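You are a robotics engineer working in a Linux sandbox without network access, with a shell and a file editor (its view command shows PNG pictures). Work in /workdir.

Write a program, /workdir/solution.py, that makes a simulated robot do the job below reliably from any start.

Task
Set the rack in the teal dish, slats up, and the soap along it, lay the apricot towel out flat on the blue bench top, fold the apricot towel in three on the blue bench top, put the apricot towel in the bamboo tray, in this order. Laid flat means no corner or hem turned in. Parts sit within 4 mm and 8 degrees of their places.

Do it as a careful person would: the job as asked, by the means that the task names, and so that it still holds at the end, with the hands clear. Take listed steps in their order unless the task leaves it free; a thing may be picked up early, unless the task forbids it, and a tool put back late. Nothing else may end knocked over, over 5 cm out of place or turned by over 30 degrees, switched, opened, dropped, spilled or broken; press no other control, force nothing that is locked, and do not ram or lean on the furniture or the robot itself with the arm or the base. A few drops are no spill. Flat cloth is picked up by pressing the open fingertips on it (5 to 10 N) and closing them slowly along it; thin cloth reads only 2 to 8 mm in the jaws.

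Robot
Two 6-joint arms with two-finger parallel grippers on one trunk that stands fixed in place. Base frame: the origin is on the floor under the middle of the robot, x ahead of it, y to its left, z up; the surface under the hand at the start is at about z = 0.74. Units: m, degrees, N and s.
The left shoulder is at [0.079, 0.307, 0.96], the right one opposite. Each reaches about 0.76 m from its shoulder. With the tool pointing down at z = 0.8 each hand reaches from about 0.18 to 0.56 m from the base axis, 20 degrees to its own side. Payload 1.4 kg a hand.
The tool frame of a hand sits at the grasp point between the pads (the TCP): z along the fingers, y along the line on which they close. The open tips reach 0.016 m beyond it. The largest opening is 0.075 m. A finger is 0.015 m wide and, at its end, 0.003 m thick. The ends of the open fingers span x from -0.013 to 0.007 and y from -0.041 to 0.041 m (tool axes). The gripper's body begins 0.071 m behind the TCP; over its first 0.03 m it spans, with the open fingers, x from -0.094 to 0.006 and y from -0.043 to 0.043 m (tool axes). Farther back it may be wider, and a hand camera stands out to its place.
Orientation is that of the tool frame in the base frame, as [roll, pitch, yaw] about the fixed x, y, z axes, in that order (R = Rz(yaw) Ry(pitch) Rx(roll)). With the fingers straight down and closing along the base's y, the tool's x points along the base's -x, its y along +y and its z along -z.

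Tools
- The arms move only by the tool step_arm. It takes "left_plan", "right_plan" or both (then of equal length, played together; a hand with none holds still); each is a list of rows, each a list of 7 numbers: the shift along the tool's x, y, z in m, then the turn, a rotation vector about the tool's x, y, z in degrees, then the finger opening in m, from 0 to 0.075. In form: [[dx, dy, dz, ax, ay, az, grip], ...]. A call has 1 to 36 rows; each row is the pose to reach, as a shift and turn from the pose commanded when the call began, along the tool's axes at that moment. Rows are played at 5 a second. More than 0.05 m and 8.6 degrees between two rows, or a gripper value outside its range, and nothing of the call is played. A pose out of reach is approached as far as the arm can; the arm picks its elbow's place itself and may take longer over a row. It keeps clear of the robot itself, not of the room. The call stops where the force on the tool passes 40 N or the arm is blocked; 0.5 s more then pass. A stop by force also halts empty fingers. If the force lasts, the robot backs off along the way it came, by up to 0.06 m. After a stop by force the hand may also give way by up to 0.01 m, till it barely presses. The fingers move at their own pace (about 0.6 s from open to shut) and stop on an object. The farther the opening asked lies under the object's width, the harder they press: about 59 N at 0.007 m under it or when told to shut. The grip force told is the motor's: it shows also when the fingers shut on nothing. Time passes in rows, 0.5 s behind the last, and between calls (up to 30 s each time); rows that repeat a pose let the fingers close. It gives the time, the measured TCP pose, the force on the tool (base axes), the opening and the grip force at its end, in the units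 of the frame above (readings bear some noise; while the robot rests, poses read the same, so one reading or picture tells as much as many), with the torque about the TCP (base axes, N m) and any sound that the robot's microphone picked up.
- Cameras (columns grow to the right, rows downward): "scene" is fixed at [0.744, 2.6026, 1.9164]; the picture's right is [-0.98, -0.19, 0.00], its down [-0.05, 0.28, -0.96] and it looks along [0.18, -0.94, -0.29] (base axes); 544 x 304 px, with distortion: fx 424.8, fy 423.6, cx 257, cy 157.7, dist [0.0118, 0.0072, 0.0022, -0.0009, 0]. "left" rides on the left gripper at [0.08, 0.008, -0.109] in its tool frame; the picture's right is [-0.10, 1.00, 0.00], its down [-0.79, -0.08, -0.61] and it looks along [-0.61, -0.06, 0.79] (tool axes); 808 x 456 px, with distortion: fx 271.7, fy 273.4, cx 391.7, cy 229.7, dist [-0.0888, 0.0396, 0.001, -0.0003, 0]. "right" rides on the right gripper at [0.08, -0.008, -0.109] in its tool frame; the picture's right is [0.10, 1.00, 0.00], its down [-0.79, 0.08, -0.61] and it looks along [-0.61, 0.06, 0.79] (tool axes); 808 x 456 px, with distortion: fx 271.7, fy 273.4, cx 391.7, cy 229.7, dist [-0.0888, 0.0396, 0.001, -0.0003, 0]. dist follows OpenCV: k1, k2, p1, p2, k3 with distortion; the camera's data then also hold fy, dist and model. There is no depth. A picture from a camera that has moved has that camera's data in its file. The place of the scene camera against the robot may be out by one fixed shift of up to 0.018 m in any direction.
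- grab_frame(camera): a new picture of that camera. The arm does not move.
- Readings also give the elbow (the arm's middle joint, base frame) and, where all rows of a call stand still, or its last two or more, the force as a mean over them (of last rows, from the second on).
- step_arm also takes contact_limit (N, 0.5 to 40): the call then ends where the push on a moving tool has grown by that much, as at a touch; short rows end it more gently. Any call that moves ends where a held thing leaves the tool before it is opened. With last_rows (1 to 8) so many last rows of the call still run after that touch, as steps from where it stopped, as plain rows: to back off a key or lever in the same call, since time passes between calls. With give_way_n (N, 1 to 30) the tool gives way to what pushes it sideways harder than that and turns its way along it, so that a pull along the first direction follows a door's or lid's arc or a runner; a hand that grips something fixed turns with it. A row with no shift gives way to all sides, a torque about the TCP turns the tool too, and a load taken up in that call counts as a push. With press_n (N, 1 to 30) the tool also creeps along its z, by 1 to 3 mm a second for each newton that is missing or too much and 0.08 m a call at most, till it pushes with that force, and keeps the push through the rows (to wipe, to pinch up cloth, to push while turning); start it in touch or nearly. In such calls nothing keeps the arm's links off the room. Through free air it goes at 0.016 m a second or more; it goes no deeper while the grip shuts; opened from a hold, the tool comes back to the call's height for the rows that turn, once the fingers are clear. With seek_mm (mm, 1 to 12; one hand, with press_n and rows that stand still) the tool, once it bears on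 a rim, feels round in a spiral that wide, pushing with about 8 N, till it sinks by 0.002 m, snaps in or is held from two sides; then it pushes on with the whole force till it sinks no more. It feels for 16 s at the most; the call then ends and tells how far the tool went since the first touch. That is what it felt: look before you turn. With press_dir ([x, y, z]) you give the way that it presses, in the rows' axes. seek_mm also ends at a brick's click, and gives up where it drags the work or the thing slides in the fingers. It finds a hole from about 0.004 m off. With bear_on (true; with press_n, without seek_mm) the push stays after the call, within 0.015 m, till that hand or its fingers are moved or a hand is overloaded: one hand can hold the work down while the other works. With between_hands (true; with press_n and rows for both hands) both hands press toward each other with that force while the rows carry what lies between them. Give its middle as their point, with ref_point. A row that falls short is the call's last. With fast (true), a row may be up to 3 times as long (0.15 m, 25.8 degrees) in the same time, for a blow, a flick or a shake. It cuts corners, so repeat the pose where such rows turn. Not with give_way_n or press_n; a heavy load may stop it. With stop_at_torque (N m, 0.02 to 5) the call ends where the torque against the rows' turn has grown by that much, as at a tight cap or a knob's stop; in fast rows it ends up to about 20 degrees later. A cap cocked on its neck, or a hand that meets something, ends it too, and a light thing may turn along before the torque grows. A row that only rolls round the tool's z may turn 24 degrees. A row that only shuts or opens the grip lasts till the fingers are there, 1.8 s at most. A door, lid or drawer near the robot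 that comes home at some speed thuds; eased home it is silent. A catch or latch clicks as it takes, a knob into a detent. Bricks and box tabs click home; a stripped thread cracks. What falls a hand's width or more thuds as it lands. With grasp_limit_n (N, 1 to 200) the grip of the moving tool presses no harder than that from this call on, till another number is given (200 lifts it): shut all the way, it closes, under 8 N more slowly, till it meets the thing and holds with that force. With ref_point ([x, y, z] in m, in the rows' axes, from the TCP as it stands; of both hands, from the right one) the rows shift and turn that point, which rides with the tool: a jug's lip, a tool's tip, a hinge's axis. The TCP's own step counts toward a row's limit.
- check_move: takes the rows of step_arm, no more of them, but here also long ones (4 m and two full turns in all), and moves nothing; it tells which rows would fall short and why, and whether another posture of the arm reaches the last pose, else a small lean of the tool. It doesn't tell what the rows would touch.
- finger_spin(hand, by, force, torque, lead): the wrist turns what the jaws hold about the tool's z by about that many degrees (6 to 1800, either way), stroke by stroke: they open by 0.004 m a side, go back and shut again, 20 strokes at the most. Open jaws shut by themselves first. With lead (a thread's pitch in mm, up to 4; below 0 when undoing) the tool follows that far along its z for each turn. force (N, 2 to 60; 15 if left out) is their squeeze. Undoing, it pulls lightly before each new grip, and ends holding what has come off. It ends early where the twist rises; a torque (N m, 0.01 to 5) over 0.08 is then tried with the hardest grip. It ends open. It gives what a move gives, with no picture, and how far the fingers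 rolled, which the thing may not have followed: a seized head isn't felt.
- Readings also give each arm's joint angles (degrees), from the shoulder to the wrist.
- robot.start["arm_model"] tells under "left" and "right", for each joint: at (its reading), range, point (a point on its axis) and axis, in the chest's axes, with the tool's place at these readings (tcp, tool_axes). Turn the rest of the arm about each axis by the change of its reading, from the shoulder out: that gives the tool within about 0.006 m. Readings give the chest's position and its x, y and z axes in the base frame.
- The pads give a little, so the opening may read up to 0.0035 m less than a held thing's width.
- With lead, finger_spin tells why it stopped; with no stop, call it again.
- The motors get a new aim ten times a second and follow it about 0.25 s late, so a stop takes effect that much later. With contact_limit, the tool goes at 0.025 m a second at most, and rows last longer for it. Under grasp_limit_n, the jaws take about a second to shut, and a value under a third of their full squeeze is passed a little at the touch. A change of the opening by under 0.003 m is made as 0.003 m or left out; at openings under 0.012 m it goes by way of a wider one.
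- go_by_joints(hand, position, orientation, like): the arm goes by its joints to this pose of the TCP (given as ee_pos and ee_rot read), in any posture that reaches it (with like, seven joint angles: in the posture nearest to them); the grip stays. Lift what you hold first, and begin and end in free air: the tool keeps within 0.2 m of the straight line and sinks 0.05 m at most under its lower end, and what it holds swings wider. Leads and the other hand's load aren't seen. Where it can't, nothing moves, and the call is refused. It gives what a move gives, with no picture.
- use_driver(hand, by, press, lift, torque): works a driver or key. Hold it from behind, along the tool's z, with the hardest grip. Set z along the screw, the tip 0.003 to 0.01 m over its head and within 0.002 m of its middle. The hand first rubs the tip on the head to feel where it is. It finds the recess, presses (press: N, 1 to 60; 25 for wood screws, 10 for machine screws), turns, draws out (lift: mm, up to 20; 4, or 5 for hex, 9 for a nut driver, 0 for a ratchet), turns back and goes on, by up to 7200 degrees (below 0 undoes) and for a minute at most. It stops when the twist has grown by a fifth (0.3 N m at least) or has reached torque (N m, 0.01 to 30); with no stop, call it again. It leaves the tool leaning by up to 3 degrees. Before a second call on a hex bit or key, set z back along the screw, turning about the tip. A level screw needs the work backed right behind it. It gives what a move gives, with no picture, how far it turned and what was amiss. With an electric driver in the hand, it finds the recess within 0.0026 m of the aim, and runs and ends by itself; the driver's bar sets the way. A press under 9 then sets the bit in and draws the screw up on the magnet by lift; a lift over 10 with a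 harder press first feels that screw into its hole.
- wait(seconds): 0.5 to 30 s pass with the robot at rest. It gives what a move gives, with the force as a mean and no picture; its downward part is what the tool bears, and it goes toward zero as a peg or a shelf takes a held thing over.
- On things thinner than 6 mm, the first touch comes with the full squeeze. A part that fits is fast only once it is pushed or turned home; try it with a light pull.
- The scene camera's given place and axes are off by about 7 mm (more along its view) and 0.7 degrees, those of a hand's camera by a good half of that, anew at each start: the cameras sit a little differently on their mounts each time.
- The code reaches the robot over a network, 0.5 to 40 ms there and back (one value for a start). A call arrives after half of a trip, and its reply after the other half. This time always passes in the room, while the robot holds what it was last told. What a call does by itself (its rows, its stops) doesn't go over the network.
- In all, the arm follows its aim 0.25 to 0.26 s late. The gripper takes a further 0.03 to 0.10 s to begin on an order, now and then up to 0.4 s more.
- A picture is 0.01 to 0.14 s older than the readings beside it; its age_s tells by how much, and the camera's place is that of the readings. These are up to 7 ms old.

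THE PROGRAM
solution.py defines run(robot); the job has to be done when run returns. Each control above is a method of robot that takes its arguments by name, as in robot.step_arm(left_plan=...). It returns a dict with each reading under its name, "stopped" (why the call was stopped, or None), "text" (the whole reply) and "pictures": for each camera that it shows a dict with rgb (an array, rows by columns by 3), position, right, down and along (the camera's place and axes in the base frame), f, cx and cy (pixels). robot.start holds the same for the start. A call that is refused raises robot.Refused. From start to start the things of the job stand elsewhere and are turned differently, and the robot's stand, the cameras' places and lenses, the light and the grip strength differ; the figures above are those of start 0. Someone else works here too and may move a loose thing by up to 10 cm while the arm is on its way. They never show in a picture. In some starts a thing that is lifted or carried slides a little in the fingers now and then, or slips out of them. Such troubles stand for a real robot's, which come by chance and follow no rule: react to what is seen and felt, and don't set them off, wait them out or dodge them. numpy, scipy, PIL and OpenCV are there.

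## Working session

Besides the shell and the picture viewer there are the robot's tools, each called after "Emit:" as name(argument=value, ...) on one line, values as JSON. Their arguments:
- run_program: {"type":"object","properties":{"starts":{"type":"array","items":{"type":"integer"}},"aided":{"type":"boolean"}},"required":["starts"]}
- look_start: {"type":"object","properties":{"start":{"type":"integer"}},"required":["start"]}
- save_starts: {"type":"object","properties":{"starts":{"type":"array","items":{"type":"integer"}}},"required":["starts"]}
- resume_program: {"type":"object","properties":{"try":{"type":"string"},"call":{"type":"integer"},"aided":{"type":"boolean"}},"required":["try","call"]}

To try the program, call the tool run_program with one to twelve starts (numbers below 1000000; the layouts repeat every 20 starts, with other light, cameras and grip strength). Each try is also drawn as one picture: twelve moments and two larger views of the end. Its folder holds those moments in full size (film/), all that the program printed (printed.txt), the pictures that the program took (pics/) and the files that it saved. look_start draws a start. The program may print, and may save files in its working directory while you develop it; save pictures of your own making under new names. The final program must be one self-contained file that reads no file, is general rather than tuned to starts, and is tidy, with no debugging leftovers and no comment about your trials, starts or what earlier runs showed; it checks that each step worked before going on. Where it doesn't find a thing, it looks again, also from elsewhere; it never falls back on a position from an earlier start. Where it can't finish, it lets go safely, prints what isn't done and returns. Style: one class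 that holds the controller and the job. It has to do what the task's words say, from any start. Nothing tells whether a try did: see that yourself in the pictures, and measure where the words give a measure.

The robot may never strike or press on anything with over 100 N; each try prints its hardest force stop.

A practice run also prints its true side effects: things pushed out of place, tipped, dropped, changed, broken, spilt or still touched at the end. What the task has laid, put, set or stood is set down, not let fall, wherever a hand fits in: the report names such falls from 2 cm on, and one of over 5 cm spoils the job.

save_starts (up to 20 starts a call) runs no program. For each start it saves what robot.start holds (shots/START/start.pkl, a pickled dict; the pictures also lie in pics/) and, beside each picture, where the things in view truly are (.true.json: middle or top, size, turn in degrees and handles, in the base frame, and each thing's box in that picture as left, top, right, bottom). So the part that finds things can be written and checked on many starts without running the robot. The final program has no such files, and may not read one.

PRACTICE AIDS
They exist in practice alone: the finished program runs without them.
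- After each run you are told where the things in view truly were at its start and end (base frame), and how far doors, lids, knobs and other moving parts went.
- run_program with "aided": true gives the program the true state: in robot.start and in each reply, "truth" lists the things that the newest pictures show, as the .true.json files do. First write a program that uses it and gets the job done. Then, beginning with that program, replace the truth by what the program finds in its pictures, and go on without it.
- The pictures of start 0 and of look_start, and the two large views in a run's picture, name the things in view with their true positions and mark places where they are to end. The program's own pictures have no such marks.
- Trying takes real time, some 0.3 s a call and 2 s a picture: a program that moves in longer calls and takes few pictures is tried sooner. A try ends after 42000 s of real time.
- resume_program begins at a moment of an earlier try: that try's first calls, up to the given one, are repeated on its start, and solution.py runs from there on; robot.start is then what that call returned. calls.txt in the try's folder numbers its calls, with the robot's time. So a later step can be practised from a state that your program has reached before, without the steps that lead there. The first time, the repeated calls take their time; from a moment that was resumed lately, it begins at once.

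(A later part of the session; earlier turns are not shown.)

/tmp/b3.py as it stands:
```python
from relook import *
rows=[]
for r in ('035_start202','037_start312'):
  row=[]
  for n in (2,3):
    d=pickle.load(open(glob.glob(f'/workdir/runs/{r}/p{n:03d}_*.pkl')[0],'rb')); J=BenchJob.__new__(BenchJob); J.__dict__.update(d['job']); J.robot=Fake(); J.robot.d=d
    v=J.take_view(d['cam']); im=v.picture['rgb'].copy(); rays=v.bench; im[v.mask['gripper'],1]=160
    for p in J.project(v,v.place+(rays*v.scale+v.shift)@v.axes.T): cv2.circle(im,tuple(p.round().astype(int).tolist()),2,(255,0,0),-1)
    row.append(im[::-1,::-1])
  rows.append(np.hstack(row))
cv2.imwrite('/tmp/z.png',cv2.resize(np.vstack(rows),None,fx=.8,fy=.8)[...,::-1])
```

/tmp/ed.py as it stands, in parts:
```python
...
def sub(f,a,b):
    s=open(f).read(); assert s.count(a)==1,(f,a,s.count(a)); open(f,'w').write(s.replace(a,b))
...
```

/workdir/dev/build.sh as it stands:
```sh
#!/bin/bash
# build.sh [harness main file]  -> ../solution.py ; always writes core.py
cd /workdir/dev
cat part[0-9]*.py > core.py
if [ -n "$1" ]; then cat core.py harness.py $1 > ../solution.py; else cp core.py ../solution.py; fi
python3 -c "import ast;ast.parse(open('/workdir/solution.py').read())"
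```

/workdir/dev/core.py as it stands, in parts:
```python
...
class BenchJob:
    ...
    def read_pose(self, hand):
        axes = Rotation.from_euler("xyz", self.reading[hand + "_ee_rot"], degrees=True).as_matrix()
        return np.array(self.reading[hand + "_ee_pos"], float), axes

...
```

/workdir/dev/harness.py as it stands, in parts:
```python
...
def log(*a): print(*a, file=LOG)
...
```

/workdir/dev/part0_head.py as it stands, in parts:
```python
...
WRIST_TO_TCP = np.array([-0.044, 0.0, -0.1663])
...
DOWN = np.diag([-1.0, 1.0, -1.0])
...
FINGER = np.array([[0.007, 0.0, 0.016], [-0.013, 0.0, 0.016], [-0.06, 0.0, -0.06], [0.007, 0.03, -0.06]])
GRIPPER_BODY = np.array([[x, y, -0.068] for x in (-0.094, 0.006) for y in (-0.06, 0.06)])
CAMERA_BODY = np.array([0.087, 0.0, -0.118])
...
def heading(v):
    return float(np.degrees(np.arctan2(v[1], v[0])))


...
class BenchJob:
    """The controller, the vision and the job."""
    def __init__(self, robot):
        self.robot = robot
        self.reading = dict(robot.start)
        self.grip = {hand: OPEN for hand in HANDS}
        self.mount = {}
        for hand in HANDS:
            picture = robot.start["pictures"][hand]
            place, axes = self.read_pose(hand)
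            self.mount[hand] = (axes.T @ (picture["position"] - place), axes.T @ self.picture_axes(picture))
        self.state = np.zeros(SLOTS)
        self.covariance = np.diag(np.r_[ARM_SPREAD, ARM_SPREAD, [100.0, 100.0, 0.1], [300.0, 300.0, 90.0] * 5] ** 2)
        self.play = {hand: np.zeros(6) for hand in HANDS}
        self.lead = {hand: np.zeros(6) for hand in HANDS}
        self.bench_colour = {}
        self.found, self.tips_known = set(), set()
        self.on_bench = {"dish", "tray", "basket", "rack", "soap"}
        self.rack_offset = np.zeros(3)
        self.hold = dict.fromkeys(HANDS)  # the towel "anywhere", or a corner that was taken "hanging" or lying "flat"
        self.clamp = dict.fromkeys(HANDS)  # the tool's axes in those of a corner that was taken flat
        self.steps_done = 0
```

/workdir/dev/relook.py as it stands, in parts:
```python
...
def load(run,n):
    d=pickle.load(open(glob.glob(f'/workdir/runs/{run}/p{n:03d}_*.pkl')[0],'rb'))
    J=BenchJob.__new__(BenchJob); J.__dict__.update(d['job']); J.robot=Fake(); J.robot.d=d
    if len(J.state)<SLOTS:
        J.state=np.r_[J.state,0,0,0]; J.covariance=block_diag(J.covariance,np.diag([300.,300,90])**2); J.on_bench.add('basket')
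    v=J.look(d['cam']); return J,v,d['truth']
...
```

```bash
cd /workdir/dev; cat part6_spread.py
```

```text
    # ------------------------------------------------------------------ laying the towel out

    def free_spot(self, size, yaw, wish):
        """The middle of a rectangle on the bench, as little beyond and beside a wished place as the things around allow."""
        grid = np.array([[x, y, 0.0] for x in np.linspace(-0.5, 0.5, 10) for y in np.linspace(-0.5, 0.5, 16)]) * [*size, 0]
        shifts = np.array([[x, y, 0.0] for x in np.arange(0.0, 0.2, 0.005) for y in np.arange(-0.16, 0.165, 0.01)])
        points = at(wish, 0.0) + shifts[:, None] + grid @ rot(2, yaw).T
        gaps = {name: self.distance(name, points).min(1) for name in STANDING}
        lack = sum(weight * np.maximum(0.0, margin - gaps[name]) for name, margin, weight in
                   (("dish", 0.027, 12), ("tray", 0.018, 12), ("basket", 0.018, 12), ("basket", 0.045, 0.9)))
        return at(wish, 0.0) + shifts[(lack + shifts[:, 0] + 0.5 * np.abs(shifts[:, 1])).argmin()]

    def site(self):
        """The middle of the towel's near edge when it lies flat, with the end away from the dish in reach of both hands."""
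        x, y, _ = self.thing("dish")[0]
        aside = (0.06 + 0.5 * max(0.0, x - 0.37)) * (1 if y > -0.07 else -1)
        return self.free_spot(TOWEL[::-1], 0.0, (0.44 + TOWEL[1] / 2, aside)) - [TOWEL[1] / 2, 0, 0]

    @staticmethod
    def farthest(site, half, reach):
        """How far beyond the site both hands get, that far to its sides, with a reach from their shoulders."""
        return SHOULDER["left"][0] + np.sqrt(reach ** 2 - (SHOULDER["left"][1] - half + abs(site[1])) ** 2) - site[0]

    def turn_line(self, ends, attitudes):
        """Lead both hands to new points, turning the towel between them as a line that grows no longer than at its ends."""
        (a0, b0), (a1, b1) = [self.tip(hand) for hand in HANDS], [ends[hand] for hand in HANDS]
        d0, d1 = a0 - b0, a1 - b1
        paths = {hand: [] for hand in HANDS}
        for t in np.arange(1, 9) / 8:
            angle = np.arctan2(d0[2], d0[1]) * (1 - t) + np.arctan2(d1[2], d1[1]) * t
            length = np.hypot(*d0[1:]) * (1 - t) + np.hypot(*d1[1:]) * t
            span = np.array([d0[0] * (1 - t) + d1[0] * t, length * np.cos(angle), length * np.sin(angle)]) * (1 - 0.2 * t * (1 - t))
            for hand in HANDS:
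                paths[hand].append((a0 + b0) / 2 * (1 - t) + (a1 + b1) / 2 * t + SIDE[hand] * span / 2)
        return self.sweep(paths, attitudes)

    def apart(self):
        return np.linalg.norm(self.tip("left") - self.tip("right"))

    def lead_edge(self, middles, attitudes, speed, half, skew=0.0):
        """Lead the middle of the level edge between the hands along points; tells whether both hold on."""
        if self.both_hold():
            self.sweep({hand: [middle + half * SIDE[hand] * rot(2, skew)[:, 1] for middle in middles] for hand in HANDS}, attitudes, speed)
        return self.both_hold()

    def hand_over(self, hand):
        """With both hands on the hanging towel, bring them level and let go with the other one."""
        site, half = self.site(), 0.45 * self.apart()
        self.turn_line({h: at(site + [0.1, half * SIDE[h], 0], 0.3) for h in HANDS}, {h: (40, SIDEWAYS[h], 0) for h in HANDS})
        if self.has_cloth(hand):
            self.let_go([OTHER[hand]])

    def make_room(self, hand):
        """Take a free hand out of the middle of the bench."""
        if self.tip(hand)[1] * SIDE[hand] < 0.17:
            self.rise([hand], 0.13)
            self.move(hand, *self.air_pose(hand, at((0.42, 0.24 * SIDE[hand]), 0.22), 40), OPEN)

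    def hang(self, hand, lean=0.0):
        """Let the towel hang from a hand alone, clear of the bench; tells whether it does."""
        tip, top = self.tip(hand), at(HANG[hand], HANG_HEIGHT - 0.0005 * abs(lean))
        ahead, height = max(self.site()[0] + 0.08, top[0]), tip[2] - TOP
        path = [top]
        if height < 0.4:
            self.make_room(OTHER[hand])
            path = [at(tip, max(0.1, height)), at((ahead, 0.7 * tip[1]), max(0.33, height)), at((ahead, 0.3 * tip[1]), 0.55), top]
        if lean or np.linalg.norm(tip - top) > 0.04:
            self.sweep({hand: path}, {hand: (60, SIDEWAYS[hand], lean)}, 0.16)
        return self.has_cloth(hand) and np.linalg.norm(self.tip(hand) - top) < 0.05

    def set_down(self, hand):
        """Lay what a hand has of the towel loosely on the bench, and let go."""
        self.make_room(OTHER[hand])
        site = self.site() + [0.0, 0.05 * SIDE[hand], 0.0]
        height = max(0.1, self.tip(hand)[2] - TOP)
        steps = ((0.08, height), (0.08, min(height, 0.3)), (0.14, 0.06))
        self.sweep({hand: [at(self.tip(hand), height), *(at(site + [ahead, 0, 0], up) for ahead, up in steps)]}, {hand: (0, 0, 0)})
        self.let_go([hand])

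    def lay_flap(self):
        """With the towel held by two opposite corners, lay it down so that its free corners trail toward the robot."""
        site, half = self.site(), min(self.apart(), 0.48) / 2
        far = min(0.22, self.farthest(site, half, 0.72))
        attitudes = {hand: (55, SIDEWAYS[hand], 0) for hand in HANDS}
        self.turn_line({hand: at(site + [0, half * SIDE[hand], 0], 0.33) for hand in HANDS}, attitudes)
        self.note("spread")
        return self.lead_edge([at(site + [ahead, 0, 0], up) for ahead, up in ((0.005, 0.245), (0.055, 0.18), (far, 0.065))], attitudes, 0.12, half)

    def corner_pose(self, hand, corner, hem=None, deeper=0.0):
        """The TCP pose for pinching a corner that lies on the bench: across its diagonal, or across the hem with that heading."""
        place, inward, _ = corner
        if hem is None:
            return self.pinch_pose(hand, place + (0.034 + deeper) * rot(2, inward)[:, 0], inward + 90 + 12 * SIDE[hand])
        sense = np.sign(wrap(hem - inward, 180))
        tip = place + (0.017 + deeper) * rot(2, inward - 45 * sense)[:, 0] + 0.02 * rot(2, inward + 45 * sense)[:, 0]
        return self.pinch_pose(hand, tip, inward - 22 * sense)

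    def hover(self, hand, place, axes):
        """Go over a TCP pose at the bench, with the fingers out of the camera's way, and look: the chart."""
        above = place + [0, 0, 0.055] - 0.025 * unit(axes[:, 0] * [-1, -1, 0])
        self.rise([hand], 0.08)
        self.follow({hand: [(above + [0, 0, 0.04], axes, OPEN), (above, axes, OPEN)]}, hold=1)
        return self.chart([self.look(hand)])

    def corners_near(self, hand, point):
        """The corners that lie flat around a point and point toward the robot."""
        corners = self.corners_in(self.chart(self.views_of({hand: point})))
        self.note("corners", corners)
        return [corner for corner in corners if abs(corner[1]) < 100]

    def take_corner(self, hand, corners, near, within, hem=None):
        """Pinch up the plainest of the corners that lie within some distance of a point; tells whether the hand has it."""
        corners = [c for c in corners if np.linalg.norm(c[0] - near) < within and self.corner_pose(hand, c, hem)]
        corner = min(corners, key=lambda c: np.linalg.norm(c[0] - near) - 2 * c[2], default=None)
        for attempt in range(4 if corner else 0):
            again = self.same_corner(self.corners_in(self.hover(hand, *self.corner_pose(hand, corner, hem)), 0.2), corner, 0.035)
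            self.note("again", [again] if again else [])
            if again and self.corner_pose(hand, again, hem):
                corner = again
            elif attempt or hem is None:
                return False
            pose = self.corner_pose(hand, corner, hem, 0.0035 * attempt)
            if pose and self.pinch(hand, *pose, 0.05 if hem is None else 0.046) and self.width(hand) < 0.007:
                self.hold[hand], self.clamp[hand] = "flat", rot(2, -corner[1]) @ pose[1]
                return True
            self.let_go([hand])
        return False

    def take_near_corner(self, hand, towel):
        """Pinch up the towel's near corner on a hand's side, if it lies flat."""
        near = towel.corners[-1, SIDE[hand]]
        return self.take_corner(hand, self.corners_near(hand, near), near, 0.07)

    def draw_nearer(self, hand, point):
        """Rake cloth that lies too far out for a pinch toward the robot, with shut fingertips."""
        back = unit((SHOULDER[hand] - point) * [1, 1, 0])
        self.rise([hand], 0.12)
        self.follow({hand: [(*self.air_pose(hand, at(point, height), 0, SIDEWAYS[hand]), 0.0) for height in (0.12, 0.04)]})
        axes = self.pose(hand)[1]
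        rows = [[float(v) for v in (*(axes.T @ back * length), 0, 0, 0, 0)] for length in np.r_[[0.0] * 12, np.arange(1, 9) * 0.011]]
        self.step(**{hand + "_plan": rows}, press_n=5, press_dir=[float(v) for v in -axes[2]])
        self.move(hand, self.pose(hand)[0] + [0, 0, 0.1], opening=OPEN)

    def take_anywhere(self, towel):
        """Pinch the towel up wherever a hand gets at it."""
        depth = cv2.distanceTransform(towel.chart.cloth, cv2.DIST_L2, 3) * CELL
        cells = np.argwhere(depth[::5, ::5] > min(0.022, 0.7 * depth.max())) * 5
        points = np.c_[towel.chart.origin + cells * CELL, np.full(len(cells), TOP)]
        outline = towel.chart.outlines[0].astype(np.float32)
        points = [p for p in points if cv2.pointPolygonTest(outline, (p[0], p[1]), False) > 0 and self.distance("dish", p) > 0.045
                  and min(abs(self.distance(name, p)) for name in ("tray", "basket")) > 0.035]
        options = sorted(((np.linalg.norm((p - SHOULDER[hand])[:2]), hand, p) for p in points for hand in HANDS), key=lambda o: o[0])
        if not options:
            raise RuntimeError("the towel lies where no hand gets at it")
        poses = [(hand, self.pinch_pose(hand, point)) for _, hand, point in options[:72:6]]
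        poses = [(hand, pose) for hand, pose in poses if pose]
        if not poses:
            self.draw_nearer(*options[0][1:])
        for hand, pose in poses[::3]:
            self.make_room(OTHER[hand])
            self.hover(hand, pose[0] + [0, 0, 0.03], pose[1])
            if self.pinch(hand, *pose, 0.055, pile=0.035):
                self.hold[hand] = "anywhere"
                return
            self.let_go([hand])

    def take_hold(self, towel):
        """Pinch up both near corners of a towel that lies nearly flat, else one corner, else any part of it."""
        if towel.area > 0.8 * TOWEL[0] * TOWEL[1] and abs(towel.span - TOWEL[0]) < 0.04:
            for hand in HANDS:
                self.take_near_corner(hand, towel)
        corners = [c for c in self.corners_in(towel.chart) if abs(c[1]) < 100]
        for corner in sorted(corners, key=lambda c: c[0][0] - 3 * c[2])[:2]:
            hand = "left" if corner[0][1] > 0 else "right"
            if not any(self.hold.values()):
                self.make_room(OTHER[hand])
                self.take_corner(hand, [corner], corner[0], 0.01)
        if not any(self.hold.values()):
            self.take_anywhere(towel)

    def edge_attitude(self, hand, tip, skew=0.0):
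        """How a hand at a point is turned so as not to twist its corner, while the edge between the hands is that far askew."""
        if self.hold[hand] == "hanging":
            return 50, SIDEWAYS[hand], 0
        axes = rot(2, skew - 45 * SIDE[hand]) @ self.clamp[hand]
        tilt, roll, lean = self.attitude(hand, tip - axes @ TIP, axes)
        return max(tilt, 0.0), np.clip(roll, -86, 86), 0.6 * lean

    def lay_down(self):
        """Let the towel hang by both corners of a long edge, lay it down and let go.

        By corners that were pinched up flat, it is drawn toward the robot and comes to lie flat;
        its free edge grazes the bench first, so that it trails and doesn't curl under.
        Else it is drawn away, so that its free corners lie flat within reach.
        """
        site, half = self.site(), TOWEL[0] / 2 - 0.03
        ends = {hand: at(site + [0.13, half * SIDE[hand], 0], 0.34) for hand in HANDS}
        attitudes = {hand: self.edge_attitude(hand, ends[hand]) for hand in HANDS}
        self.turn_line(ends, attitudes)
        self.note("curtain")
        if "hanging" in self.hold.values():
            steps = (0.0, 0.31), (0.0, 0.27), (0.03, 0.21), (0.12, 0.11), (min(0.23, self.farthest(site, half, 0.71)), 0.055)
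        else:
            far = min(0.37, self.farthest(site, half, 0.77))
            steps = (far, 0.28), (far, 0.25), (0.65 * far, 0.18), (0.085, 0.06), (0.05, 0.035), (0.025, 0.028), (0.025, 0.012)
        middles = [at(site + [ahead, 0, 0], up) for ahead, up in steps]
        if self.lead_edge(middles[:1], attitudes, 0.13, half) and self.lead_edge(middles[1:], attitudes, 0.11, half):
            self.note("laid")
            self.let_go(HANDS, 0.05)

    def both_hold(self):
        return all(self.has_cloth(hand) for hand in HANDS)

    def find_second_corner(self, holder, misses):
        """One step from a hold with one hand toward both corners of a long edge; tells whether it got on."""
        taker = OTHER[holder]
        if not (self.hang(holder, (0, 30, -30)[misses % 3] * SIDE[holder]) and self.take_lowest(taker)):
            return False
        self.note("taken", round(self.apart(), 3))
        if self.hold[holder] == "anywhere" or self.apart() < 0.42:
            self.hand_over(taker)
            return True
        if not self.lay_flap():
            return False
        self.let_go([taker])
        self.note("flap")
        site = self.site()
        places = {hand: site + [0.06, 0.125 * SIDE[hand], 0] for hand in HANDS}
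        corners = self.corners_near(taker, places[taker] - [0.02, 0, 0])
        if not self.take_corner(taker, corners, places[taker], 0.1):
            if misses or self.hold[holder] == "hanging":
                self.let_go([holder])
            return False
        if self.hold[holder] == "hanging" and not any(np.linalg.norm(c[0] - places[holder]) < 0.1 for c in corners):
            # The other flap is rolled up; it unrolls when the towel hangs from the new corner alone.
            self.let_go([holder])
            return True
        # The other flap may lie over the edge between the hands: it falls off when that edge is steep.
        low = at((site[0] + 0.1, self.tip(taker)[1]), 0.07)
        ends = {taker: low, holder: low + [0.02, 0.14 * SIDE[holder], 0.35]}
        self.turn_line(ends, {hand: self.edge_attitude(hand, ends[hand]) for hand in HANDS})
        self.note("steep")
        return True

    def find_towel(self):
        """Measure the towel where it is laid out; look over the whole bench if it isn't there."""
        towel = self.inspect(self.site() + [TOWEL[1] / 2, 0, 0], TOWEL[1])
        if towel is None or towel.area < 0.012:
            towel = self.measure(self.chart(list(self.lookouts("right"))))
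        if towel is None:
            raise RuntimeError("the towel is not to be seen")
        return towel

    def curl(self, towel):
        """By how much a part of the towel's far edge stands up, as inspect's views from behind and from the sides differ on it."""
        charts = [self.chart([view]) for view in towel.chart.views]
        gains = []
        for aside in (-0.19, -0.12, -0.04, 0.04, 0.12, 0.19):
            mark = towel.middle + aside * towel.across + TOWEL[1] / 2 * towel.ahead
            ends = [self.edge_near(chart, mark, towel.ahead) for chart in charts]
            pairs = [(a - b) @ towel.ahead for a, b in zip(ends[:2], ends[2:]) if a is not None and b is not None]
            gains += [np.mean(pairs)] if pairs else []
        return max(gains) - np.median(gains) if gains else 0.0

    def lies_flat(self, towel):
        """Whether the whole towel shows, with no corner or hem turned in, on the bare bench top."""
        clear = all(self.distance(name, np.array(list(towel.corners.values()))).min() > -0.003 for name in STANDING)
        return (clear and towel.area > 0.94 * TOWEL[0] * TOWEL[1] and towel.diagonal > np.hypot(*TOWEL) - 0.028
                and towel.span > TOWEL[0] - 0.03 and towel.depth > TOWEL[1] - 0.005 and self.curl(towel) < 0.007)

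    def spread_out(self):
        """Lay the towel out flat anew, from wherever it is; gives its measures."""
        misses = 0
        for attempt in range(24):
            for hand in HANDS:
                if self.hold[hand] and not self.has_cloth(hand):
                    self.let_go([hand])
            holders = [hand for hand in HANDS if self.hold[hand]]
            self.note("round", self.hold)
            if len(holders) == 2:
                self.lay_down()
            elif holders and misses < 4:
                misses = 0 if self.find_second_corner(holders[0], misses) else misses + 1
            elif holders:
                self.set_down(holders[0])
            elif "basket" in self.on_bench:
                self.take_from_basket()
                self.on_bench.discard("basket")
            else:
                towel = self.find_towel()
                if attempt and self.lies_flat(towel):
                    return towel
                self.take_hold(towel)
                misses = 0
        raise RuntimeError("the towel would not lie flat")
```

```bash
cd /workdir/dev; cat part7_fold.py
```

```text
    # ------------------------------------------------------------------ folding

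    def end_corners(self, towel, hand, pull=0.0):
        """The near and the far corner of the flat towel's end on a hand's side, once the near one is pulled toward the robot."""
        swing = rot(2, SIDE[hand] * np.degrees(pull / 0.65))
        near, far = (towel.corners[i, SIDE[hand]] for i in (-1, 1))
        return [(near - pull * towel.ahead + swing @ (place - near), heading(swing @ (-i * towel.ahead - SIDE[hand] * towel.across)), 0.1)
                for place, i in ((near, -1), (far, 1))]

    def pull_for(self, towel, hand):
        """How far an end has to be pulled by the other hand till the hand on its side reaches its far corner; None if it can't."""
        hem = heading(towel.ahead)
        for pull in np.arange(0.0, 0.115, 0.01):
            near, far = self.end_corners(towel, hand, pull)
            if not self.corner_pose(OTHER[hand], near, hem):
                return None
            if self.corner_pose(hand, far, hem):
                return pull
        return None

    def pull_corner(self, hand, point):
        """Draw a held corner to a point, as low as can be with the wrist out of the other arm's way."""
        poses = ((at(point, height), facing(yaw * SIDE[hand], tilt))
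                 for height in (0.02, 0.035, 0.05, 0.065, 0.08) for tilt in (48, 42) for yaw in (-40, -30, -50, -70))
        tip, axes = next((pose for pose in poses if self.can_be(hand, pose[0] - pose[1] @ TIP, pose[1])), (point, self.pose(hand)[1]))
        self.rise([hand], tip[2] - TOP)
        self.move(hand, tip - axes @ TIP, axes, pace=0.012, hold=1)

    def take_end(self, towel):
        """Pinch up both corners of one end of the flat towel; gives the hand that has the far one, or None."""
        pulls = {hand: self.pull_for(towel, hand) for hand in HANDS}
        hand = min((hand for hand in HANDS if pulls[hand] is not None), key=pulls.get, default=None)
        self.note("pulls", pulls)
        if hand is None:
            return None
        puller, hem = OTHER[hand], heading(towel.ahead)
        near, far = self.end_corners(towel, hand)[0], self.end_corners(towel, hand, pulls[hand])[1]
        self.move(hand, *self.air_pose(hand, at(far[0] - 0.13 * towel.ahead + 0.14 * SIDE[hand] * towel.across, 0.19), 18), OPEN)
        if not self.take_corner(puller, [near], near[0], 0.01, hem):
            return None
        start, error = self.tip(puller), np.zeros(3)
        for pull in max(0.0, pulls[hand] - 0.02) + np.arange(0.0, 0.05, 0.015):
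            self.pull_corner(puller, start - pull * towel.ahead)
            place, inward, leg = self.end_corners(towel, hand, pull + 0.015)[1]
            far = place + error, inward, leg
            seen = self.same_corner(self.corners_in(self.chart([self.look(hand)])), far, 0.05)
            self.note("corners", [seen] if seen else [])
            far = seen or far
            error = far[0] - place
            if self.corner_pose(hand, (far[0] + 0.004 * towel.ahead, *far[1:]), hem):
                break
        if self.has_cloth(puller) and self.take_corner(hand, [far], far[0], 0.01, hem):
            return hand
        self.let_go([puller])
        return None

    def fold(self, towel):
        """Lift the flat towel by one end and lower it to and fro, so that it lies in three layers; gives its measures, or None."""
        hand = self.take_end(towel)
        if hand is None:
            return None
        side, half = SIDE[hand], min(self.apart() / 2 + 0.004, TOWEL[1] / 2 - 0.02)
        start, skew = (self.tip("left") + self.tip("right")) / 2, -15.0 * side
        stack = self.free_spot((TOWEL[0] / 3 + 0.02, TOWEL[1] + 0.02), skew, (0.56, -0.02 * side))
        ahead, drift = rot(2, skew)[:, 0], 0.017 * side * rot(2, skew)[:, 1]  # the free end lands toward the near corner's side
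        peeled = at(start + [0.02, -0.1 * side, 0.0], 0.28)
        self.note("end", round(half, 3), stack)
        legs = (([at(start, 0.07), at(start + [0.015, -0.025 * side, 0.0], 0.11)], -84 * side, 0.11),
                ([peeled], -65 * side, 0.13),
                ([at((peeled + stack) / 2, 0.43)], -45 * side, 0.13),
                ([at(stack + drift + 0.02 * ahead, 0.48)], skew, 0.11),
                ([at(stack + drift + 0.06 * ahead, 0.455)], skew, 0.08),
                ([at(stack + drift + 0.06 * ahead, 0.435), at(stack + drift / 2 - 0.078 * ahead, 0.315)], skew, 0.09),
                ([at(stack + 0.067 * ahead, 0.165)], skew, 0.09),
                ([at(stack - 0.05 * ahead, 0.045), at(stack - 0.062 * ahead, 0.028)], skew, 0.09))
        for middles, askew, speed in legs:
            attitudes = {h: self.edge_attitude(h, middles[-1] + half * SIDE[h] * rot(2, askew)[:, 1], askew) for h in HANDS}
            if abs(askew) > 60:
                attitudes[OTHER[hand]] = 50, 10 * side, 0  # keeps the wrist that reaches across from the other arm
            if not self.lead_edge(middles, attitudes, speed, half, askew):
                return None
            self.note("stroke")
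        self.let_go(HANDS, 0.035)
        self.note("stroke")
        towel = self.inspect(stack, TOWEL[0] / 3, 0.012)
        return towel if self.is_folded(towel) else None

    @staticmethod
    def is_folded(towel):
        """Whether the towel's outline is a neat rectangle of its width by a third of its length."""
        if towel is None:
            return False
        short, long = sorted((towel.span, towel.depth))
        return abs(short - TOWEL[0] / 3) < 0.04 and abs(long - TOWEL[1]) < 0.035 and towel.area > 0.85 * short * long

    # ------------------------------------------------------------------ into the tray

    def carry_stack(self, points, yaw, speed=0.1):
        """Lead the left hand with the folded towel along points; tells whether it holds on."""
        roll = np.clip(yaw - heading(points[-1] - SHOULDER["left"]), -104, 104)
        self.sweep({"left": points}, {"left": (0, roll, 0)}, speed)
        return self.has_cloth("left")

    def take_stack(self, towel, inset, lean=11, opening=0.07, slide=0.02):
        """Pinch the folded towel that far from its left end and lift it there; gives the hand's yaw if all layers came along.

        The hand leans, so that the outer finger stands on the bench and sweeps up the lowest layer too.
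        """
        hand, end = "left", towel.middle + towel.across * towel.span / 2
        pose = self.pinch_pose(hand, end - inset * towel.across, heading(towel.across))
        self.make_room(OTHER[hand])
        end = pose and self.edge_near(self.hover(hand, pose[0] + [0, 0, 0.02], pose[1]), end, towel.across)
        pose = None if end is None else self.pinch_pose(hand, end - inset * towel.across, heading(towel.across))
        if pose is None:
            return None
        axes = turn(-lean * towel.ahead) @ pose[1]
        place = end - inset * towel.across - axes @ TIP
        if self.pinch(hand, place, axes, opening, 9, 0.03, -slide * towel.across) and self.width(hand) > 0.006:
            start, yaw = self.tip(hand), wrap(heading(pose[1][:, 1]) - 90)
            self.carry_stack([at(start, 0.05), at(start - 0.08 * towel.across, 0.135)], yaw)
            chart = self.chart([self.look(hand)])
            spots = [end - i * towel.across + j * towel.ahead for i in (0.025, 0.035, 0.045) for j in np.arange(0.0, 0.06, 0.01)]
            self.note("stack", inset, self.width(hand), self.cells(chart, chart.cloth, spots).mean().round(2))
            if self.cells(chart, chart.cloth, spots).mean() < 0.4 and self.has_cloth(hand):
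                return yaw
            self.carry_stack([at(start, 0.04), at(start, 0.02)], yaw)
        self.note("thin", inset, self.width(hand))
        self.let_go([hand], 0.04)
        return None

    def put_in_tray(self, towel):
        """Carry the folded towel by one end and lay it in the tray; tells whether it lies there."""
        hand = "left"
        self.views_of({hand: self.thing("tray")[0]}, 0.17, 0.22, 5)
        for inset in (0.03, 0.026, 0.03, 0.026):
            yaw = self.take_stack(towel, inset)
            if yaw is not None:
                break
            towel = self.inspect(towel.middle, TOWEL[0] / 3, 0.012)
            if not self.is_folded(towel):
                return False
        else:
            return False
        place, axes = self.thing("tray")
        axes = rot(2, wrap(heading(axes[:, 0]), 180))
        turned = yaw + heading(axes[:, 0]) + 90 - heading(towel.ahead)
        steps = ((0.14, 0.32), (0.14, 0.28), (0.115, 0.235), (0.075, 0.18), (-0.015, 0.125), (-0.085, 0.07), (-0.115, 0.04),
                 (-0.115, 0.022))  # the free end touches down while the hand comes back, so that it trails
        lower = [at(place + axes @ [ahead, 0.008, 0.0], up) for ahead, up in steps]
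        held = self.carry_stack([at(self.tip(hand) - 0.02 * towel.across, 0.33)], yaw) and self.carry_stack(lower[:1], turned)
        self.note("hanging")
        held = held and self.carry_stack(lower[1:], turned, 0.08)
        self.note("down")
        self.let_go([hand], 0.04)
        return held and self.in_tray()

    def in_tray(self):
        """Whether the towel lies folded inside the tray."""
        place = self.thing("tray")[0]
        views = [view for back, aside in ((0.2, -0.04), (0.19, 0.05), (0.06, 0.0))
                 for view in self.views_of({"left": place + [0, aside, 0]}, back, 0.23, 0)]
        towel = self.measure(self.chart(views, 0.018))
        self.note("inspect", towel)
        return self.is_folded(towel) and all(self.distance("tray", c) < 0.008 for c in towel.corners.values())
```

```bash
cd /workdir/dev; export PYTHONPATH=$PYTHONPATH:.; cat ed.py; python3 - <<'E'
from ed import *
sub('part0_head.py','[100.0, 100.0, 0.1]','[30.0, 30.0, 0.1]')
sub('part0_head.py','[[x, y, -0.068] for x in (-0.094, 0.006)','[[x, y, -0.064] for x in (-0.094, 0.006)')
E
./build.sh; time python3 /tmp/b4.py | column -c 200
```

```text
import re
def sub(f,a,b):
    s=open(f).read(); assert s.count(a)==1,(f,a,s.count(a)); open(f,'w').write(s.replace(a,b))
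def cut(f,name,new):
    s=open(f).read(); m=re.search(r'    (@staticmethod\n    )?def %s\(.*?(?=\n    (@staticmethod|def |# ---)|\Z)'%name,s,re.S); assert m,name
    open(f,'w').write(s[:m.start()]+new.strip('\n')+'\n'+s[m.end():])bash: column: command not found
Exception ignored on flushing sys.stdout:
BrokenPipeError: [Errno 32] Broken pipe

real	0m40.575s
user	1m13.882s
sys	0m1.971s
```

```bash
cd /workdir/dev; export PYTHONPATH=$PYTHONPATH:.; python3 /tmp/b4.py | paste - - - ; python3 /tmp/b3.py
```

```text
art0 [ -8 -10] fit [5 1] 217/94	art1 [-18 -20] fit [-9 -1] 179/98	rt11 [  2 -10] fit [-12   4] 200/153
rt15 [ 2 10] fit [2 3] 296/105	rt16 [ 2 10] fit [-6  0] 274/98	rt17 [-8 30] fit [-11  -1] 214/82
art2 [  2 -10] fit [-2 -5] 146/-14	art5 [  2 -50] fit [ 3 -8] 268/165	art6 [-18  10] fit [-3  0] 193/86
art8 [  2 -20] fit [-4  2] 281/73	t102 [  2 -10] fit [-7 -2] 75/-2	t103 [12  0] fit [-10  -4] 187/83
t106 [-18  10] fit [-1  4] 180/81	t111 [  2 -10] fit [-5  4] 220/165	t115 [ 2 10] fit [4 7] 305/117
t117 [-8  0] fit [-8  1] 231/87	rt80 [ -8 -10] fit [0 4] 227/109	rt81 [-18 -20] fit [-7 -2] 190/90
rt85 [  2 -20] fit [-4 -1] 238/134	rt88 [-28  10] fit [-10   4] 253/97	rt93 [ 2 10] fit [-5 -7] 202/147
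rt96 [ 2 10] fit [-7 -3] 298/111	t120 [ -8 -10] fit [-1  0] 247/100	t121 [-18 -20] fit [-10   0] 173/90
t122 [  2 -10] fit [ 0 -7] 75/-3	t123 [12 30] fit [-5 -4] 210/85	t144 [ 12 -20] fit [-5  5] 210/58
t145 [-28 -20] fit [-5 -2] 234/145	t146 [-18 -20] fit [-1 -1] 113/54	t147 [  2 -30] fit [ -2 -11] 254/100
t168 [  2 -20] fit [-6  3] 256/77	t169 [ -8 -20] fit [-2  3] 263/99	t170 [-8  0] fit [-7 -5] 236/93
t171 [  2 -10] fit [-10  -5] 208/166	t200 [ -8 -10] fit [-2  1] 224/144	t201 [-18 -20] fit [-12   1] 191/98
t202 [-28  20] fit [-8 -3] 29/-11	t204 [ 12 -20] fit [-8  3] 169/61	t205 [  2 -50] fit [  0 -13] 246/181
t208 [  2 -20] fit [-4  5] 288/93	t209 [ -8 -20] fit [-8  3] 288/99	t210 [-8  0] fit [-2 -7] 217/84
t211 [  2 -10] fit [-4  4] 220/168	t213 [  2 -20] fit [-5  0] 242/160	t215 [ 2 10] fit [ 1 -2] 275/137
t216 [  2 -20] fit [-12  -3] 213/105	t303 [12  0] fit [-8 -5] 204/76	t305 [  2 -50] fit [ 3 -6] 236/153
t306 [-18  10] fit [-4  3] 201/84	t307 [  2 -30] fit [ 0 -9] 256/134	t309 [-8 10] fit [-8  4] 286/84
t311 [  2 -10] fit [-11   0] 233/177	t312 [-18   0] fit [-8 -9] 196/83	t313 [  2 -20] fit [ 1 -5] 239/156
t314 [ 2 20] fit [-9  4] 117/-33	t317 [-8  0] fit [-11  -3] 228/74	t318 [-8 10] fit [ 9 -2] 263/95
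t319 [ 2 10] fit [-6 -6] 259/104		
```

View /tmp/z.png

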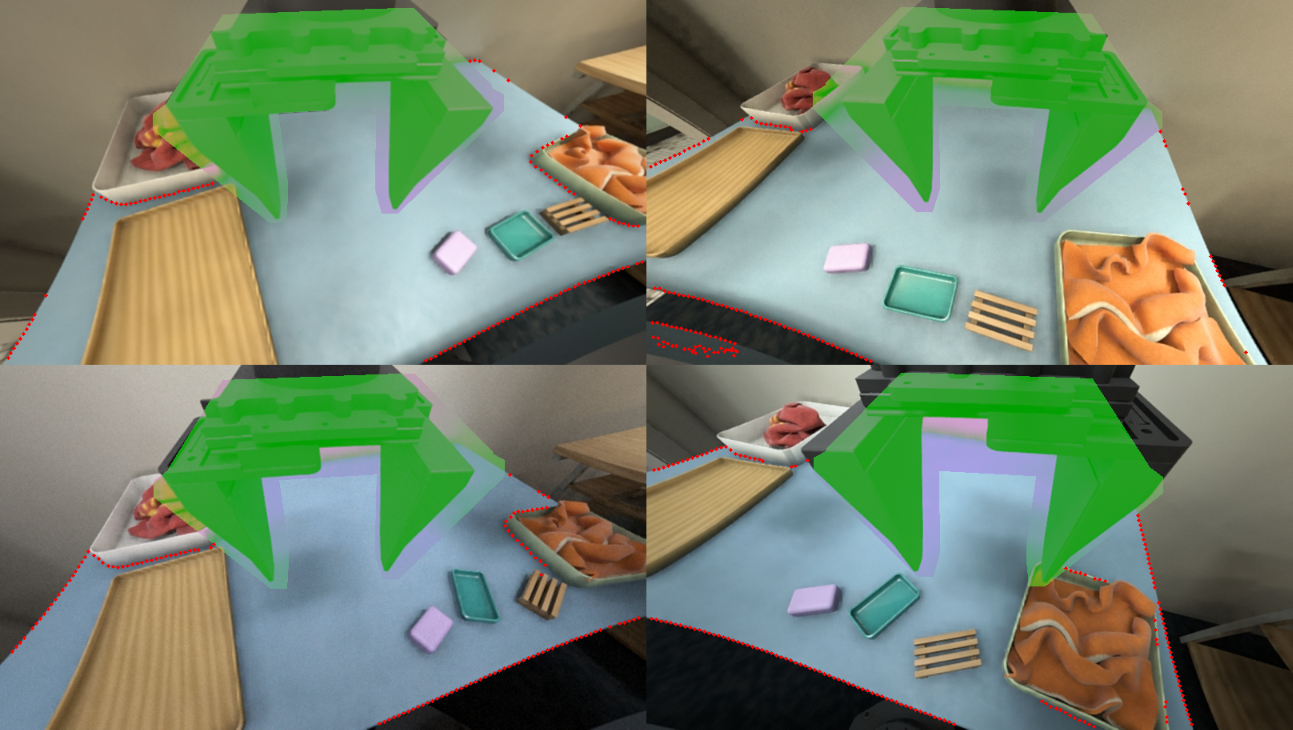

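```bash
cd /workdir/runs; grep -n -i "body" 037_start314/printed.txt | head -8 | cut -c1-420; echo; grep -c -i "meet the robot" 0[123]*/printed.txt | grep -v ":0"; echo; sed -n 1,60p 037_start314/printed.txt | cut -c1-200; cat /workdir/dev/harness.py
```

```text
Stopped: the soap would not sit in its place. Not done: the soap on the rack, the towel laid flat, the towel folded, the towel in the tray.
steps 1
146 w 0.075 0.0747 sim 163.1 real 862


# ======================= development harness (not part of the final program) =======================
import re, os, sys, pickle, time, traceback
sys.path.insert(0, '/workdir/dev')
import overlay
np.set_printoptions(precision=3, suppress=True, linewidth=200)
START = int(os.getcwd().split('start')[-1]) if 'start' in os.getcwd() else 0
LOG = open('log.txt', 'w', buffering=1)
def log(*a): print(*a, file=LOG)
class Spy:
    def __init__(s, robot, n=0):
        s.r = robot; s.start = robot.start; s.Refused = robot.Refused; s.n = n; s.job = None; s.truth = {}; s.t0 = time.time(); s.time = 0
        for t in robot.start.get('truth', []): s.truth[t['name']] = t
    def __getattr__(s, name):
        f = getattr(s.r, name)
        def g(**k):
            s.save(); r = f(**k); s.n += 1; s.time = r.get('time_s', s.time)
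            for t in r.get('truth', []): s.truth[t['name']] = t
            who = '<'.join(fr.name for fr in traceback.extract_stack()[-2:-7:-1] if fr.name not in ('step', 'follow', 'look', 'run', 'main', '<module>'))
            if name == 'step_arm':
                hs = [h for h in HANDS if h + '_plan' in k]; s.job.reading.update(r)
                log(s.n, '%.1f' % s.time, who, len(k[hs[0] + '_plan']), *[f"{h[0].upper()}{(s.job.tip(h) - [0, 0, TOP]).round(3)} w{r[h + '_gripper_width']:.4f} F{r[h + '_wrist_force']}" for h in hs], (r['stopped'] or '')[:90], *[x[:200] for x in r['text'].splitlines() if re.search('short|reach|clear of|itself', x)][:1])
            return r
        return g
    def save(s):
        d = {k: v for k, v in s.job.__dict__.items() if k != 'robot'}
        d['reading'] = {k: v for k, v in d['reading'].items() if k not in ('pictures', 'text')}
        os.makedirs('st', exist_ok=True); pickle.dump(d, open(f'st/{s.n}.pkl', 'wb'))
class Dev(BenchJob):
    def look(s, hand):
        before = {k: pickle.loads(pickle.dumps(v)) for k, v in s.__dict__.items() if k not in ('robot', 'reading')}
        before['reading'] = {k: v for k, v in s.reading.items() if k not in ('pictures', 'text')}
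        v = super().look(hand); n = s.robot.n
        pickle.dump(dict(pic=v.picture, cam=hand, job=before, truth=dict(s.robot.truth)), open(f'p{n:03d}_{hand}.pkl', 'wb'))
        t = s.towel_truth()
        log(n, 'look', hand, sorted(v.seen - {'bench'}))
        return v
    def report(s, tag, name, pose):
        d = s.thing('dish'); e = pose[0] + pose[1][:, 2] * SIZE[name][2] / 2 - d[0] - [0, 0, .008]
        log('   ', tag, name, 'est', (e * 1e3).round(1), round(wrap(heading(pose[1][:, 0]) - heading(d[1][:, 0]), 180), 1), round(np.degrees(np.arccos(min(1, pose[1][2, 2])))), 'true', s.true_off(name, 'dish'))
    def held_pose(s, v, name, held):
        h = super().held_pose(v, name, held); s.report('held' if h is not held else 'NOT SEEN held', name, (v.tool[0] + v.tool[1] @ h[0], v.tool[1] @ h[1])); return h
    def part_seen(s, v, name):
        p = super().part_seen(v, name)
        if p is not None and np.linalg.norm(p[0] - s.thing('dish')[0]) < .05: s.report('seen', name, p)
        return p
    def shift(s):
        return np.r_[s.thing('dish')[0][:2] - s.robot.truth['teal soap dish']['centre'][:2], 0]
    def corners(s): return np.array(s.towel_truth()['own_corners']) + s.shift()
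    def say(s, tag):
        t = s.towel_truth(); log('  ##', tag, t['own_corners'], t['lies_open'], t['top_z'])
    def note(s, tag, *x):
        K = s.corners() - [0, 0, TOP]; t = s.towel_truth()
        def nm(p): d = np.linalg.norm(K + [0, 0, TOP] - p, axis=1); return 'ABCD'[d.argmin()] + '%d' % (d.min() * 1e3)
        if tag in ('corners', 'again'): log('  ##', tag, [(c[0][:2].round(3).tolist(), round(c[1]), round(float(c[2]), 3), nm(c[0])) for c in x[0]])
        elif tag[:7] == 'inspect':
            w = x[0]; d = lambda a, b: int(np.linalg.norm(K[a] - K[b]) * 1e3)
            log('  ##', tag, s.robot.n, w and 'mid %s yaw %d span %.3f depth %.3f ext %s area %.4f diag %.3f flat %s' % (w.middle[:2].round(3), heading(w.ahead), w.span, w.depth, w.extent.round(3), w.area, w.diagonal, s.lies_flat(w)),
                'TRUE', t['lies_open'], 'top', int((t['top_z'] - TOP) * 1e3), 'diag', d(0, 2), d(1, 3), (K * 1e3).round().astype(int).tolist(), {k: v for k, v in t.items() if k not in ('name', 'centre', 'corners', 'own_corners', 'top_z', 'lies_open', 'box')} or '')
        elif tag == 'fresh': log('  ##', tag, (x[0] - [0, 0, TOP]).round(3), nm(x[0]), *x[1:])
        else: log('  ##', tag, s.robot.n, *x, *[h[0].upper() + nm(s.tip(h)) for h in HANDS if s.has_cloth(h)], (K * 1e3).round().astype(int).tolist(), *(['box', ((np.array(t['corners']) + s.shift())[:, :2] * 1e3).round().astype(int).tolist(), 'top', int((t['top_z'] - TOP) * 1e3)] if tag in ('stroke', 'down', 'hanging') else []), t['lies_open'])
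        if tag == 'round' and s.robot.time > s.LIMIT: raise RuntimeError('time')
        for h in s.SNAP.get(tag, ()):
            pic = s.robot.grab_frame(camera=h)['pictures'][h]; pickle.dump(dict(pic=pic), open(f'p{s.robot.n:03d}_{tag.replace(" ", "")}.pkl', 'wb'))
    LIMIT, SNAP = 1e9, {}
    def towel_truth(s): return s.robot.truth.get('apricot towel')
    def true_off(s, a, b):
        T = s.robot.truth; N = dict(dish='teal soap dish', rack='slatted soap rack', soap='lavender guest soap')
        if N[a] not in T or N[b] not in T: return None
        A, B = T[N[a]], T[N[b]]
        return '%s %d %d' % (((np.array(A['centre']) - B['centre']) * 1e3).round().astype(int), wrap(A['yaw'] - B['yaw'], 180), A['tilt'])
def begin(robot, resume=None):
    """resume=(try, call): take the job's state from that try"""
    spy = Spy(robot, resume[1] if resume else 0)
    if resume:
        J = Dev.__new__(Dev); J.__dict__.update(pickle.load(open(f'/workdir/runs/{resume[0]}/st/{resume[1]}.pkl', 'rb'))); J.robot = spy
    else:
        J = Dev(spy)
    spy.job = J
    return J
```

```bash
cd /workdir/runs; grep -n -i "body" 037_start314/log.txt | head -6 | cut -c1-520; echo; grep -c -i "robot's body" 0[0123]*/log.txt | grep -v ":0"; echo; grep -n "SEAT" -A16 037_start314/log.txt | cut -c1-220 | head -30; grep -h "ee_rot\|meet" 037_start314/calls.txt | head -3 | cut -c1-300; for s in 303 319; do grep -n "set_grip<put" 037_start$s/log.txt | cut -c1-160; done
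```

```text
43:38 41.0 play_rows<move<pick 11 R[0.209 0.024 0.087] w0.0600 F[-1.4, -3.0, 0.4]  right hand out of reach, approached as far as the arm can: row 11 (row 11: the arm would meet the robot's body; short by 0.015 m and 9.0 degrees)
44:39 41.7 play_rows<move<pick 3 R[0.208 0.027 0.077] w0.0600 F[0.2, 0.9, 0.8]  right hand out of reach, approached as far as the arm can: row 1 (row 1: the arm would meet the robot's body; short by 0.01 m and 2.0 degrees)
46:41 42.6 play_rows<move<settle 5 R[0.209 0.025 0.077] w0.0600 F[0.9, 0.2, 1.2]  right hand out of reach, approached as far as the arm can: row 1 (row 1: the arm would meet the robot's body; short by 0.011 m and 2.0 degrees)
47:42 43.3 play_rows<move<settle 5 R[0.209 0.025 0.077] w0.0600 F[0.7, -0.9, 1.2]  right hand out of reach, approached as far as the arm can: row 1 (row 1: the arm would meet the robot's body; short by 0.015 m and 2.0 degrees)
48:43 44.0 play_rows<move<settle 5 R[0.209 0.025 0.077] w0.0600 F[0.5, -0.2, 0.5]  right hand out of reach, approached as far as the arm can: row 1 (row 1: the arm would meet the robot's body; short by 0.017 m and 2.0 degrees)
49:44 44.8 play_rows<move<pick 11 R[0.209 0.025 0.077] w0.0600 F[-0.2, -0.2, 0.9]  right hand out of reach, approached as far as the arm can: row 1 (row 1: the arm would meet the robot's body; short by 0.012 m and 1.0 degrees)

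021_start147/log.txt:2
021_start171/log.txt:6
037_start307/log.txt:1
037_start314/log.txt:48

41:  ## SEAT 36 37 False [0 1 7] 0 0 | [-65 128   4] 81 0
42-37 38.2 play_rows<rise<pick 1 R[ 0.266 -0.09   0.081] w0.0750 F[-0.3, -0.3, -1.0] 
43-38 41.0 play_rows<move<pick 11 R[0.209 0.024 0.087] w0.0600 F[-1.4, -3.0, 0.4]  right hand out of reach, approached as far as the arm can: row 11 (row 11: the arm would meet the robot's body; short by 0.015 m and 9.0 
44-39 41.7 play_rows<move<pick 3 R[0.208 0.027 0.077] w0.0600 F[0.2, 0.9, 0.8]  right hand out of reach, approached as far as the arm can: row 1 (row 1: the arm would meet the robot's body; short by 0.01 m and 2.0 degree
45-40 look right ['dish', 'soap']
46-41 42.6 play_rows<move<settle 5 R[0.209 0.025 0.077] w0.0600 F[0.9, 0.2, 1.2]  right hand out of reach, approached as far as the arm can: row 1 (row 1: the arm would meet the robot's body; short by 0.011 m and 2.0 deg
47-42 43.3 play_rows<move<settle 5 R[0.209 0.025 0.077] w0.0600 F[0.7, -0.9, 1.2]  right hand out of reach, approached as far as the arm can: row 1 (row 1: the arm would meet the robot's body; short by 0.015 m and 2.0 de
48-43 44.0 play_rows<move<settle 5 R[0.209 0.025 0.077] w0.0600 F[0.5, -0.2, 0.5]  right hand out of reach, approached as far as the arm can: row 1 (row 1: the arm would meet the robot's body; short by 0.017 m and 2.0 de
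49-44 44.8 play_rows<move<pick 11 R[0.209 0.025 0.077] w0.0600 F[-0.2, -0.2, 0.9]  right hand out of reach, approached as far as the arm can: row 1 (row 1: the arm would meet the robot's body; short by 0.012 m and 1.0 de
50-45 46.1 set_grip<pick<seat<g 3 R[0.209 0.025 0.077] w0.0750 F[-0.1, 0.9, -0.3] 
51-46 look left ['dish', 'soap', 'tray']
52-47 47.1 play_rows<rise<park 2 R[0.208 0.024 0.116] w0.0750 F[1.3, 3.1, -1.7] 
53-48 50.0 play_rows<park<lookouts 12 R[ 0.271 -0.399  0.225] w0.0750 F[-2.8, 0.3, -1.0] 
54-49 52.2 play_rows<move<lookouts 8 L[0.331 0.128 0.191] w0.0750 F[-2.1, 1.3, -1.1] 
55-50 look left ['basket', 'dish', 'soap', 'tray']
56-51 54.3 play_rows<park<pick 7 L[0.272 0.4   0.224] w0.0750 F[-2.3, -2.1, -1.4] 
57-52 57.2 play_rows<move<pick 12 R[0.207 0.001 0.1  ] w0.0600 F[-1.7, -2.6, 0.1]  right hand out of reach, approached as far as the arm can: row 12 (row 12: the arm would meet the robot's body; short by 0.039 m and 6.0 
21:21 27.8 set_grip<put<seat<g 3 R[ 0.344 -0.042  0.056] w0.0598 F[0.8, 1.2, 0.1] 
115:98 90.5 set_grip<put<seat<g 3 R[ 0.338 -0.025  0.018] w0.0498 F[-0.4, -2.7, 0.1] 
72:64 58.9 set_grip<put<seat<g 3 R[0.445 0.042 0.016] w0.0493 F[-3.2, -3.0, 3.4] 
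```

```bash
cd /workdir/dev; export PYTHONPATH=$PYTHONPATH:.; cat > /tmp/c1.py <<'E'
from relook import *
import re
for r in ('037_start314','021_start147','021_start171','037_start307'):
    seen=[]
    for l in open(f'/workdir/runs/{r}/log.txt'):
        if "robot's body" in l:
            n=int(l.split()[0]); h='left' if 'left hand out' in l else 'right'
            d=pickle.load(open(f'/workdir/runs/{r}/st/{n}.pkl','rb')); J=BenchJob.__new__(BenchJob); J.__dict__.update(d)
            p,R=J.read_pose(h); k=tuple((p*100).round())
            if k in seen: continue
            seen.append(k)
            print(r[-3:],n,l.split()[2],h,p.round(3),'yaw',round(heading(-R[:,0])),'z',R[:,2].round(2),'wrist',(p-R@DOWN@WRIST_TO_TCP).round(3),'cam',(p+R@CAMERA_BODY).round(3),np.round(J.reading[h+'_joint angles']),J.reading[h+'_elbow'])
E
python3 /tmp/c1.py; python3 - <<'E'
import pickle
d=pickle.load(open('/workdir/runs/037_start314/st/36.pkl','rb')); print(d['state'][30:].round())
E
```

```text
314 38 play_rows<move<pick right [0.2 0.  0.8] yaw 67 z [-0.   0.1 -1. ] wrist [0.2 0.1 1. ] cam [ 0.2 -0.1  1. ] [65. 33.  0. 93. 50. 88. -2.] [0.129, -0.15, 1.1811]
314 39 play_rows<move<pick right [0.2 0.  0.8] yaw 70 z [-0.   0.1 -1. ] wrist [0.2 0.1 1. ] cam [ 0.2 -0.   0.9] [66. 35.  0. 93. 48. 88. -4.] [0.1301, -0.144, 1.1769]
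314 52 play_rows<move<pick right [0.2 0.  0.9] yaw 70 z [-0.   0.1 -1. ] wrist [0.2 0.  1. ] cam [ 0.2 -0.1  1. ] [65. 27.  0. 99. 49. 88. -5.] [0.12, -0.1718, 1.194]
314 53 play_rows<move<pick right [0.2 0.  0.8] yaw 72 z [-0.   0.1 -1. ] wrist [0.2 0.1 1. ] cam [ 0.2 -0.1  0.9] [66. 31.  0. 97. 47. 87. -6.] [0.1238, -0.1569, 1.1859]
314 66 play_rows<move<pick right [0.2 0.  0.9] yaw 71 z [-0.   0.1 -1. ] wrist [0.2 0.1 1. ] cam [ 0.2 -0.1  1. ] [65. 29.  0. 97. 50. 86. -6.] [0.1232, -0.1669, 1.1908]
314 80 play_rows<move<pick right [0.2 0.  0.9] yaw 69 z [-0.   0.1 -1. ] wrist [0.2 0.  1. ] cam [ 0.2 -0.1  1. ] [ 64.  26.   0. 100.  49.  87.  -5.] [0.1189, -0.178, 1.1969]
314 95 play_rows<move<pick right [0.2 0.  0.8] yaw 72 z [-0.   0.1 -1. ] wrist [0.2 0.1 1. ] cam [ 0.2 -0.1  0.9] [66. 32.  0. 97. 47. 87. -6.] [0.1249, -0.1549, 1.185]
314 108 play_rows<move<pick right [0.2 0.  0.9] yaw 71 z [-0.   0.1 -1. ] wrist [0.2 0.1 1. ] cam [ 0.2 -0.1  1. ] [65. 28.  0. 97. 50. 87. -6.] [0.1209, -0.1683, 1.193]
314 109 play_rows<move<pick right [0.2 0.  0.8] yaw 73 z [-0.   0.1 -1. ] wrist [0.2 0.1 1. ] cam [ 0.2 -0.1  0.9] [66. 32.  0. 96. 47. 88. -6.] [0.124, -0.1538, 1.1839]
147 170 press<pinch<take_corner<take_short_edge left [0.5 0.  0.8] yaw 18 z [ 0.3  0.1 -1. ] wrist [0.5 0.  1. ] cam [ 0.4 -0.   0.9] [ 34.  55.   0.  52.  60. 102.  50.] [0.256, 0.1678, 1.111]
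171 177 press<pinch<take_corner<take_short_edge left [0.5 0.2 0.9] yaw -7 z [ 0.5 -0.1 -0.9] wrist [0.4 0.2 1.1] cam [0.3 0.2 1. ] [20. 21.  0. 96. 36. 95. 11.] [0.1689, 0.261, 1.2061]
171 185 press<pinch<take_corner<take_short_edge left [0.5 0.2 0.9] yaw 0 z [ 0.4 -0.  -0.9] wrist [0.4 0.2 1.1] cam [0.3 0.2 1. ] [20. 25.  0. 85. 48. 97. 19.] [0.1852, 0.2541, 1.1992]
307 327 press<pinch<take_corner<take_end right [ 0.7 -0.1  0.8] yaw 6 z [ 0.6  0.1 -0.8] wrist [ 0.6 -0.1  0.9] cam [ 0.5 -0.1  0.8] [16. 74.  0. 46. 20. 97.  8.] [0.3219, -0.2229, 1.0331]
[ 512.   68.   -0.  267.  -91.   -6.  366.  473.   -6.  249. -235.   83.
  203.   38.   75.  405. -286.    6.]
```

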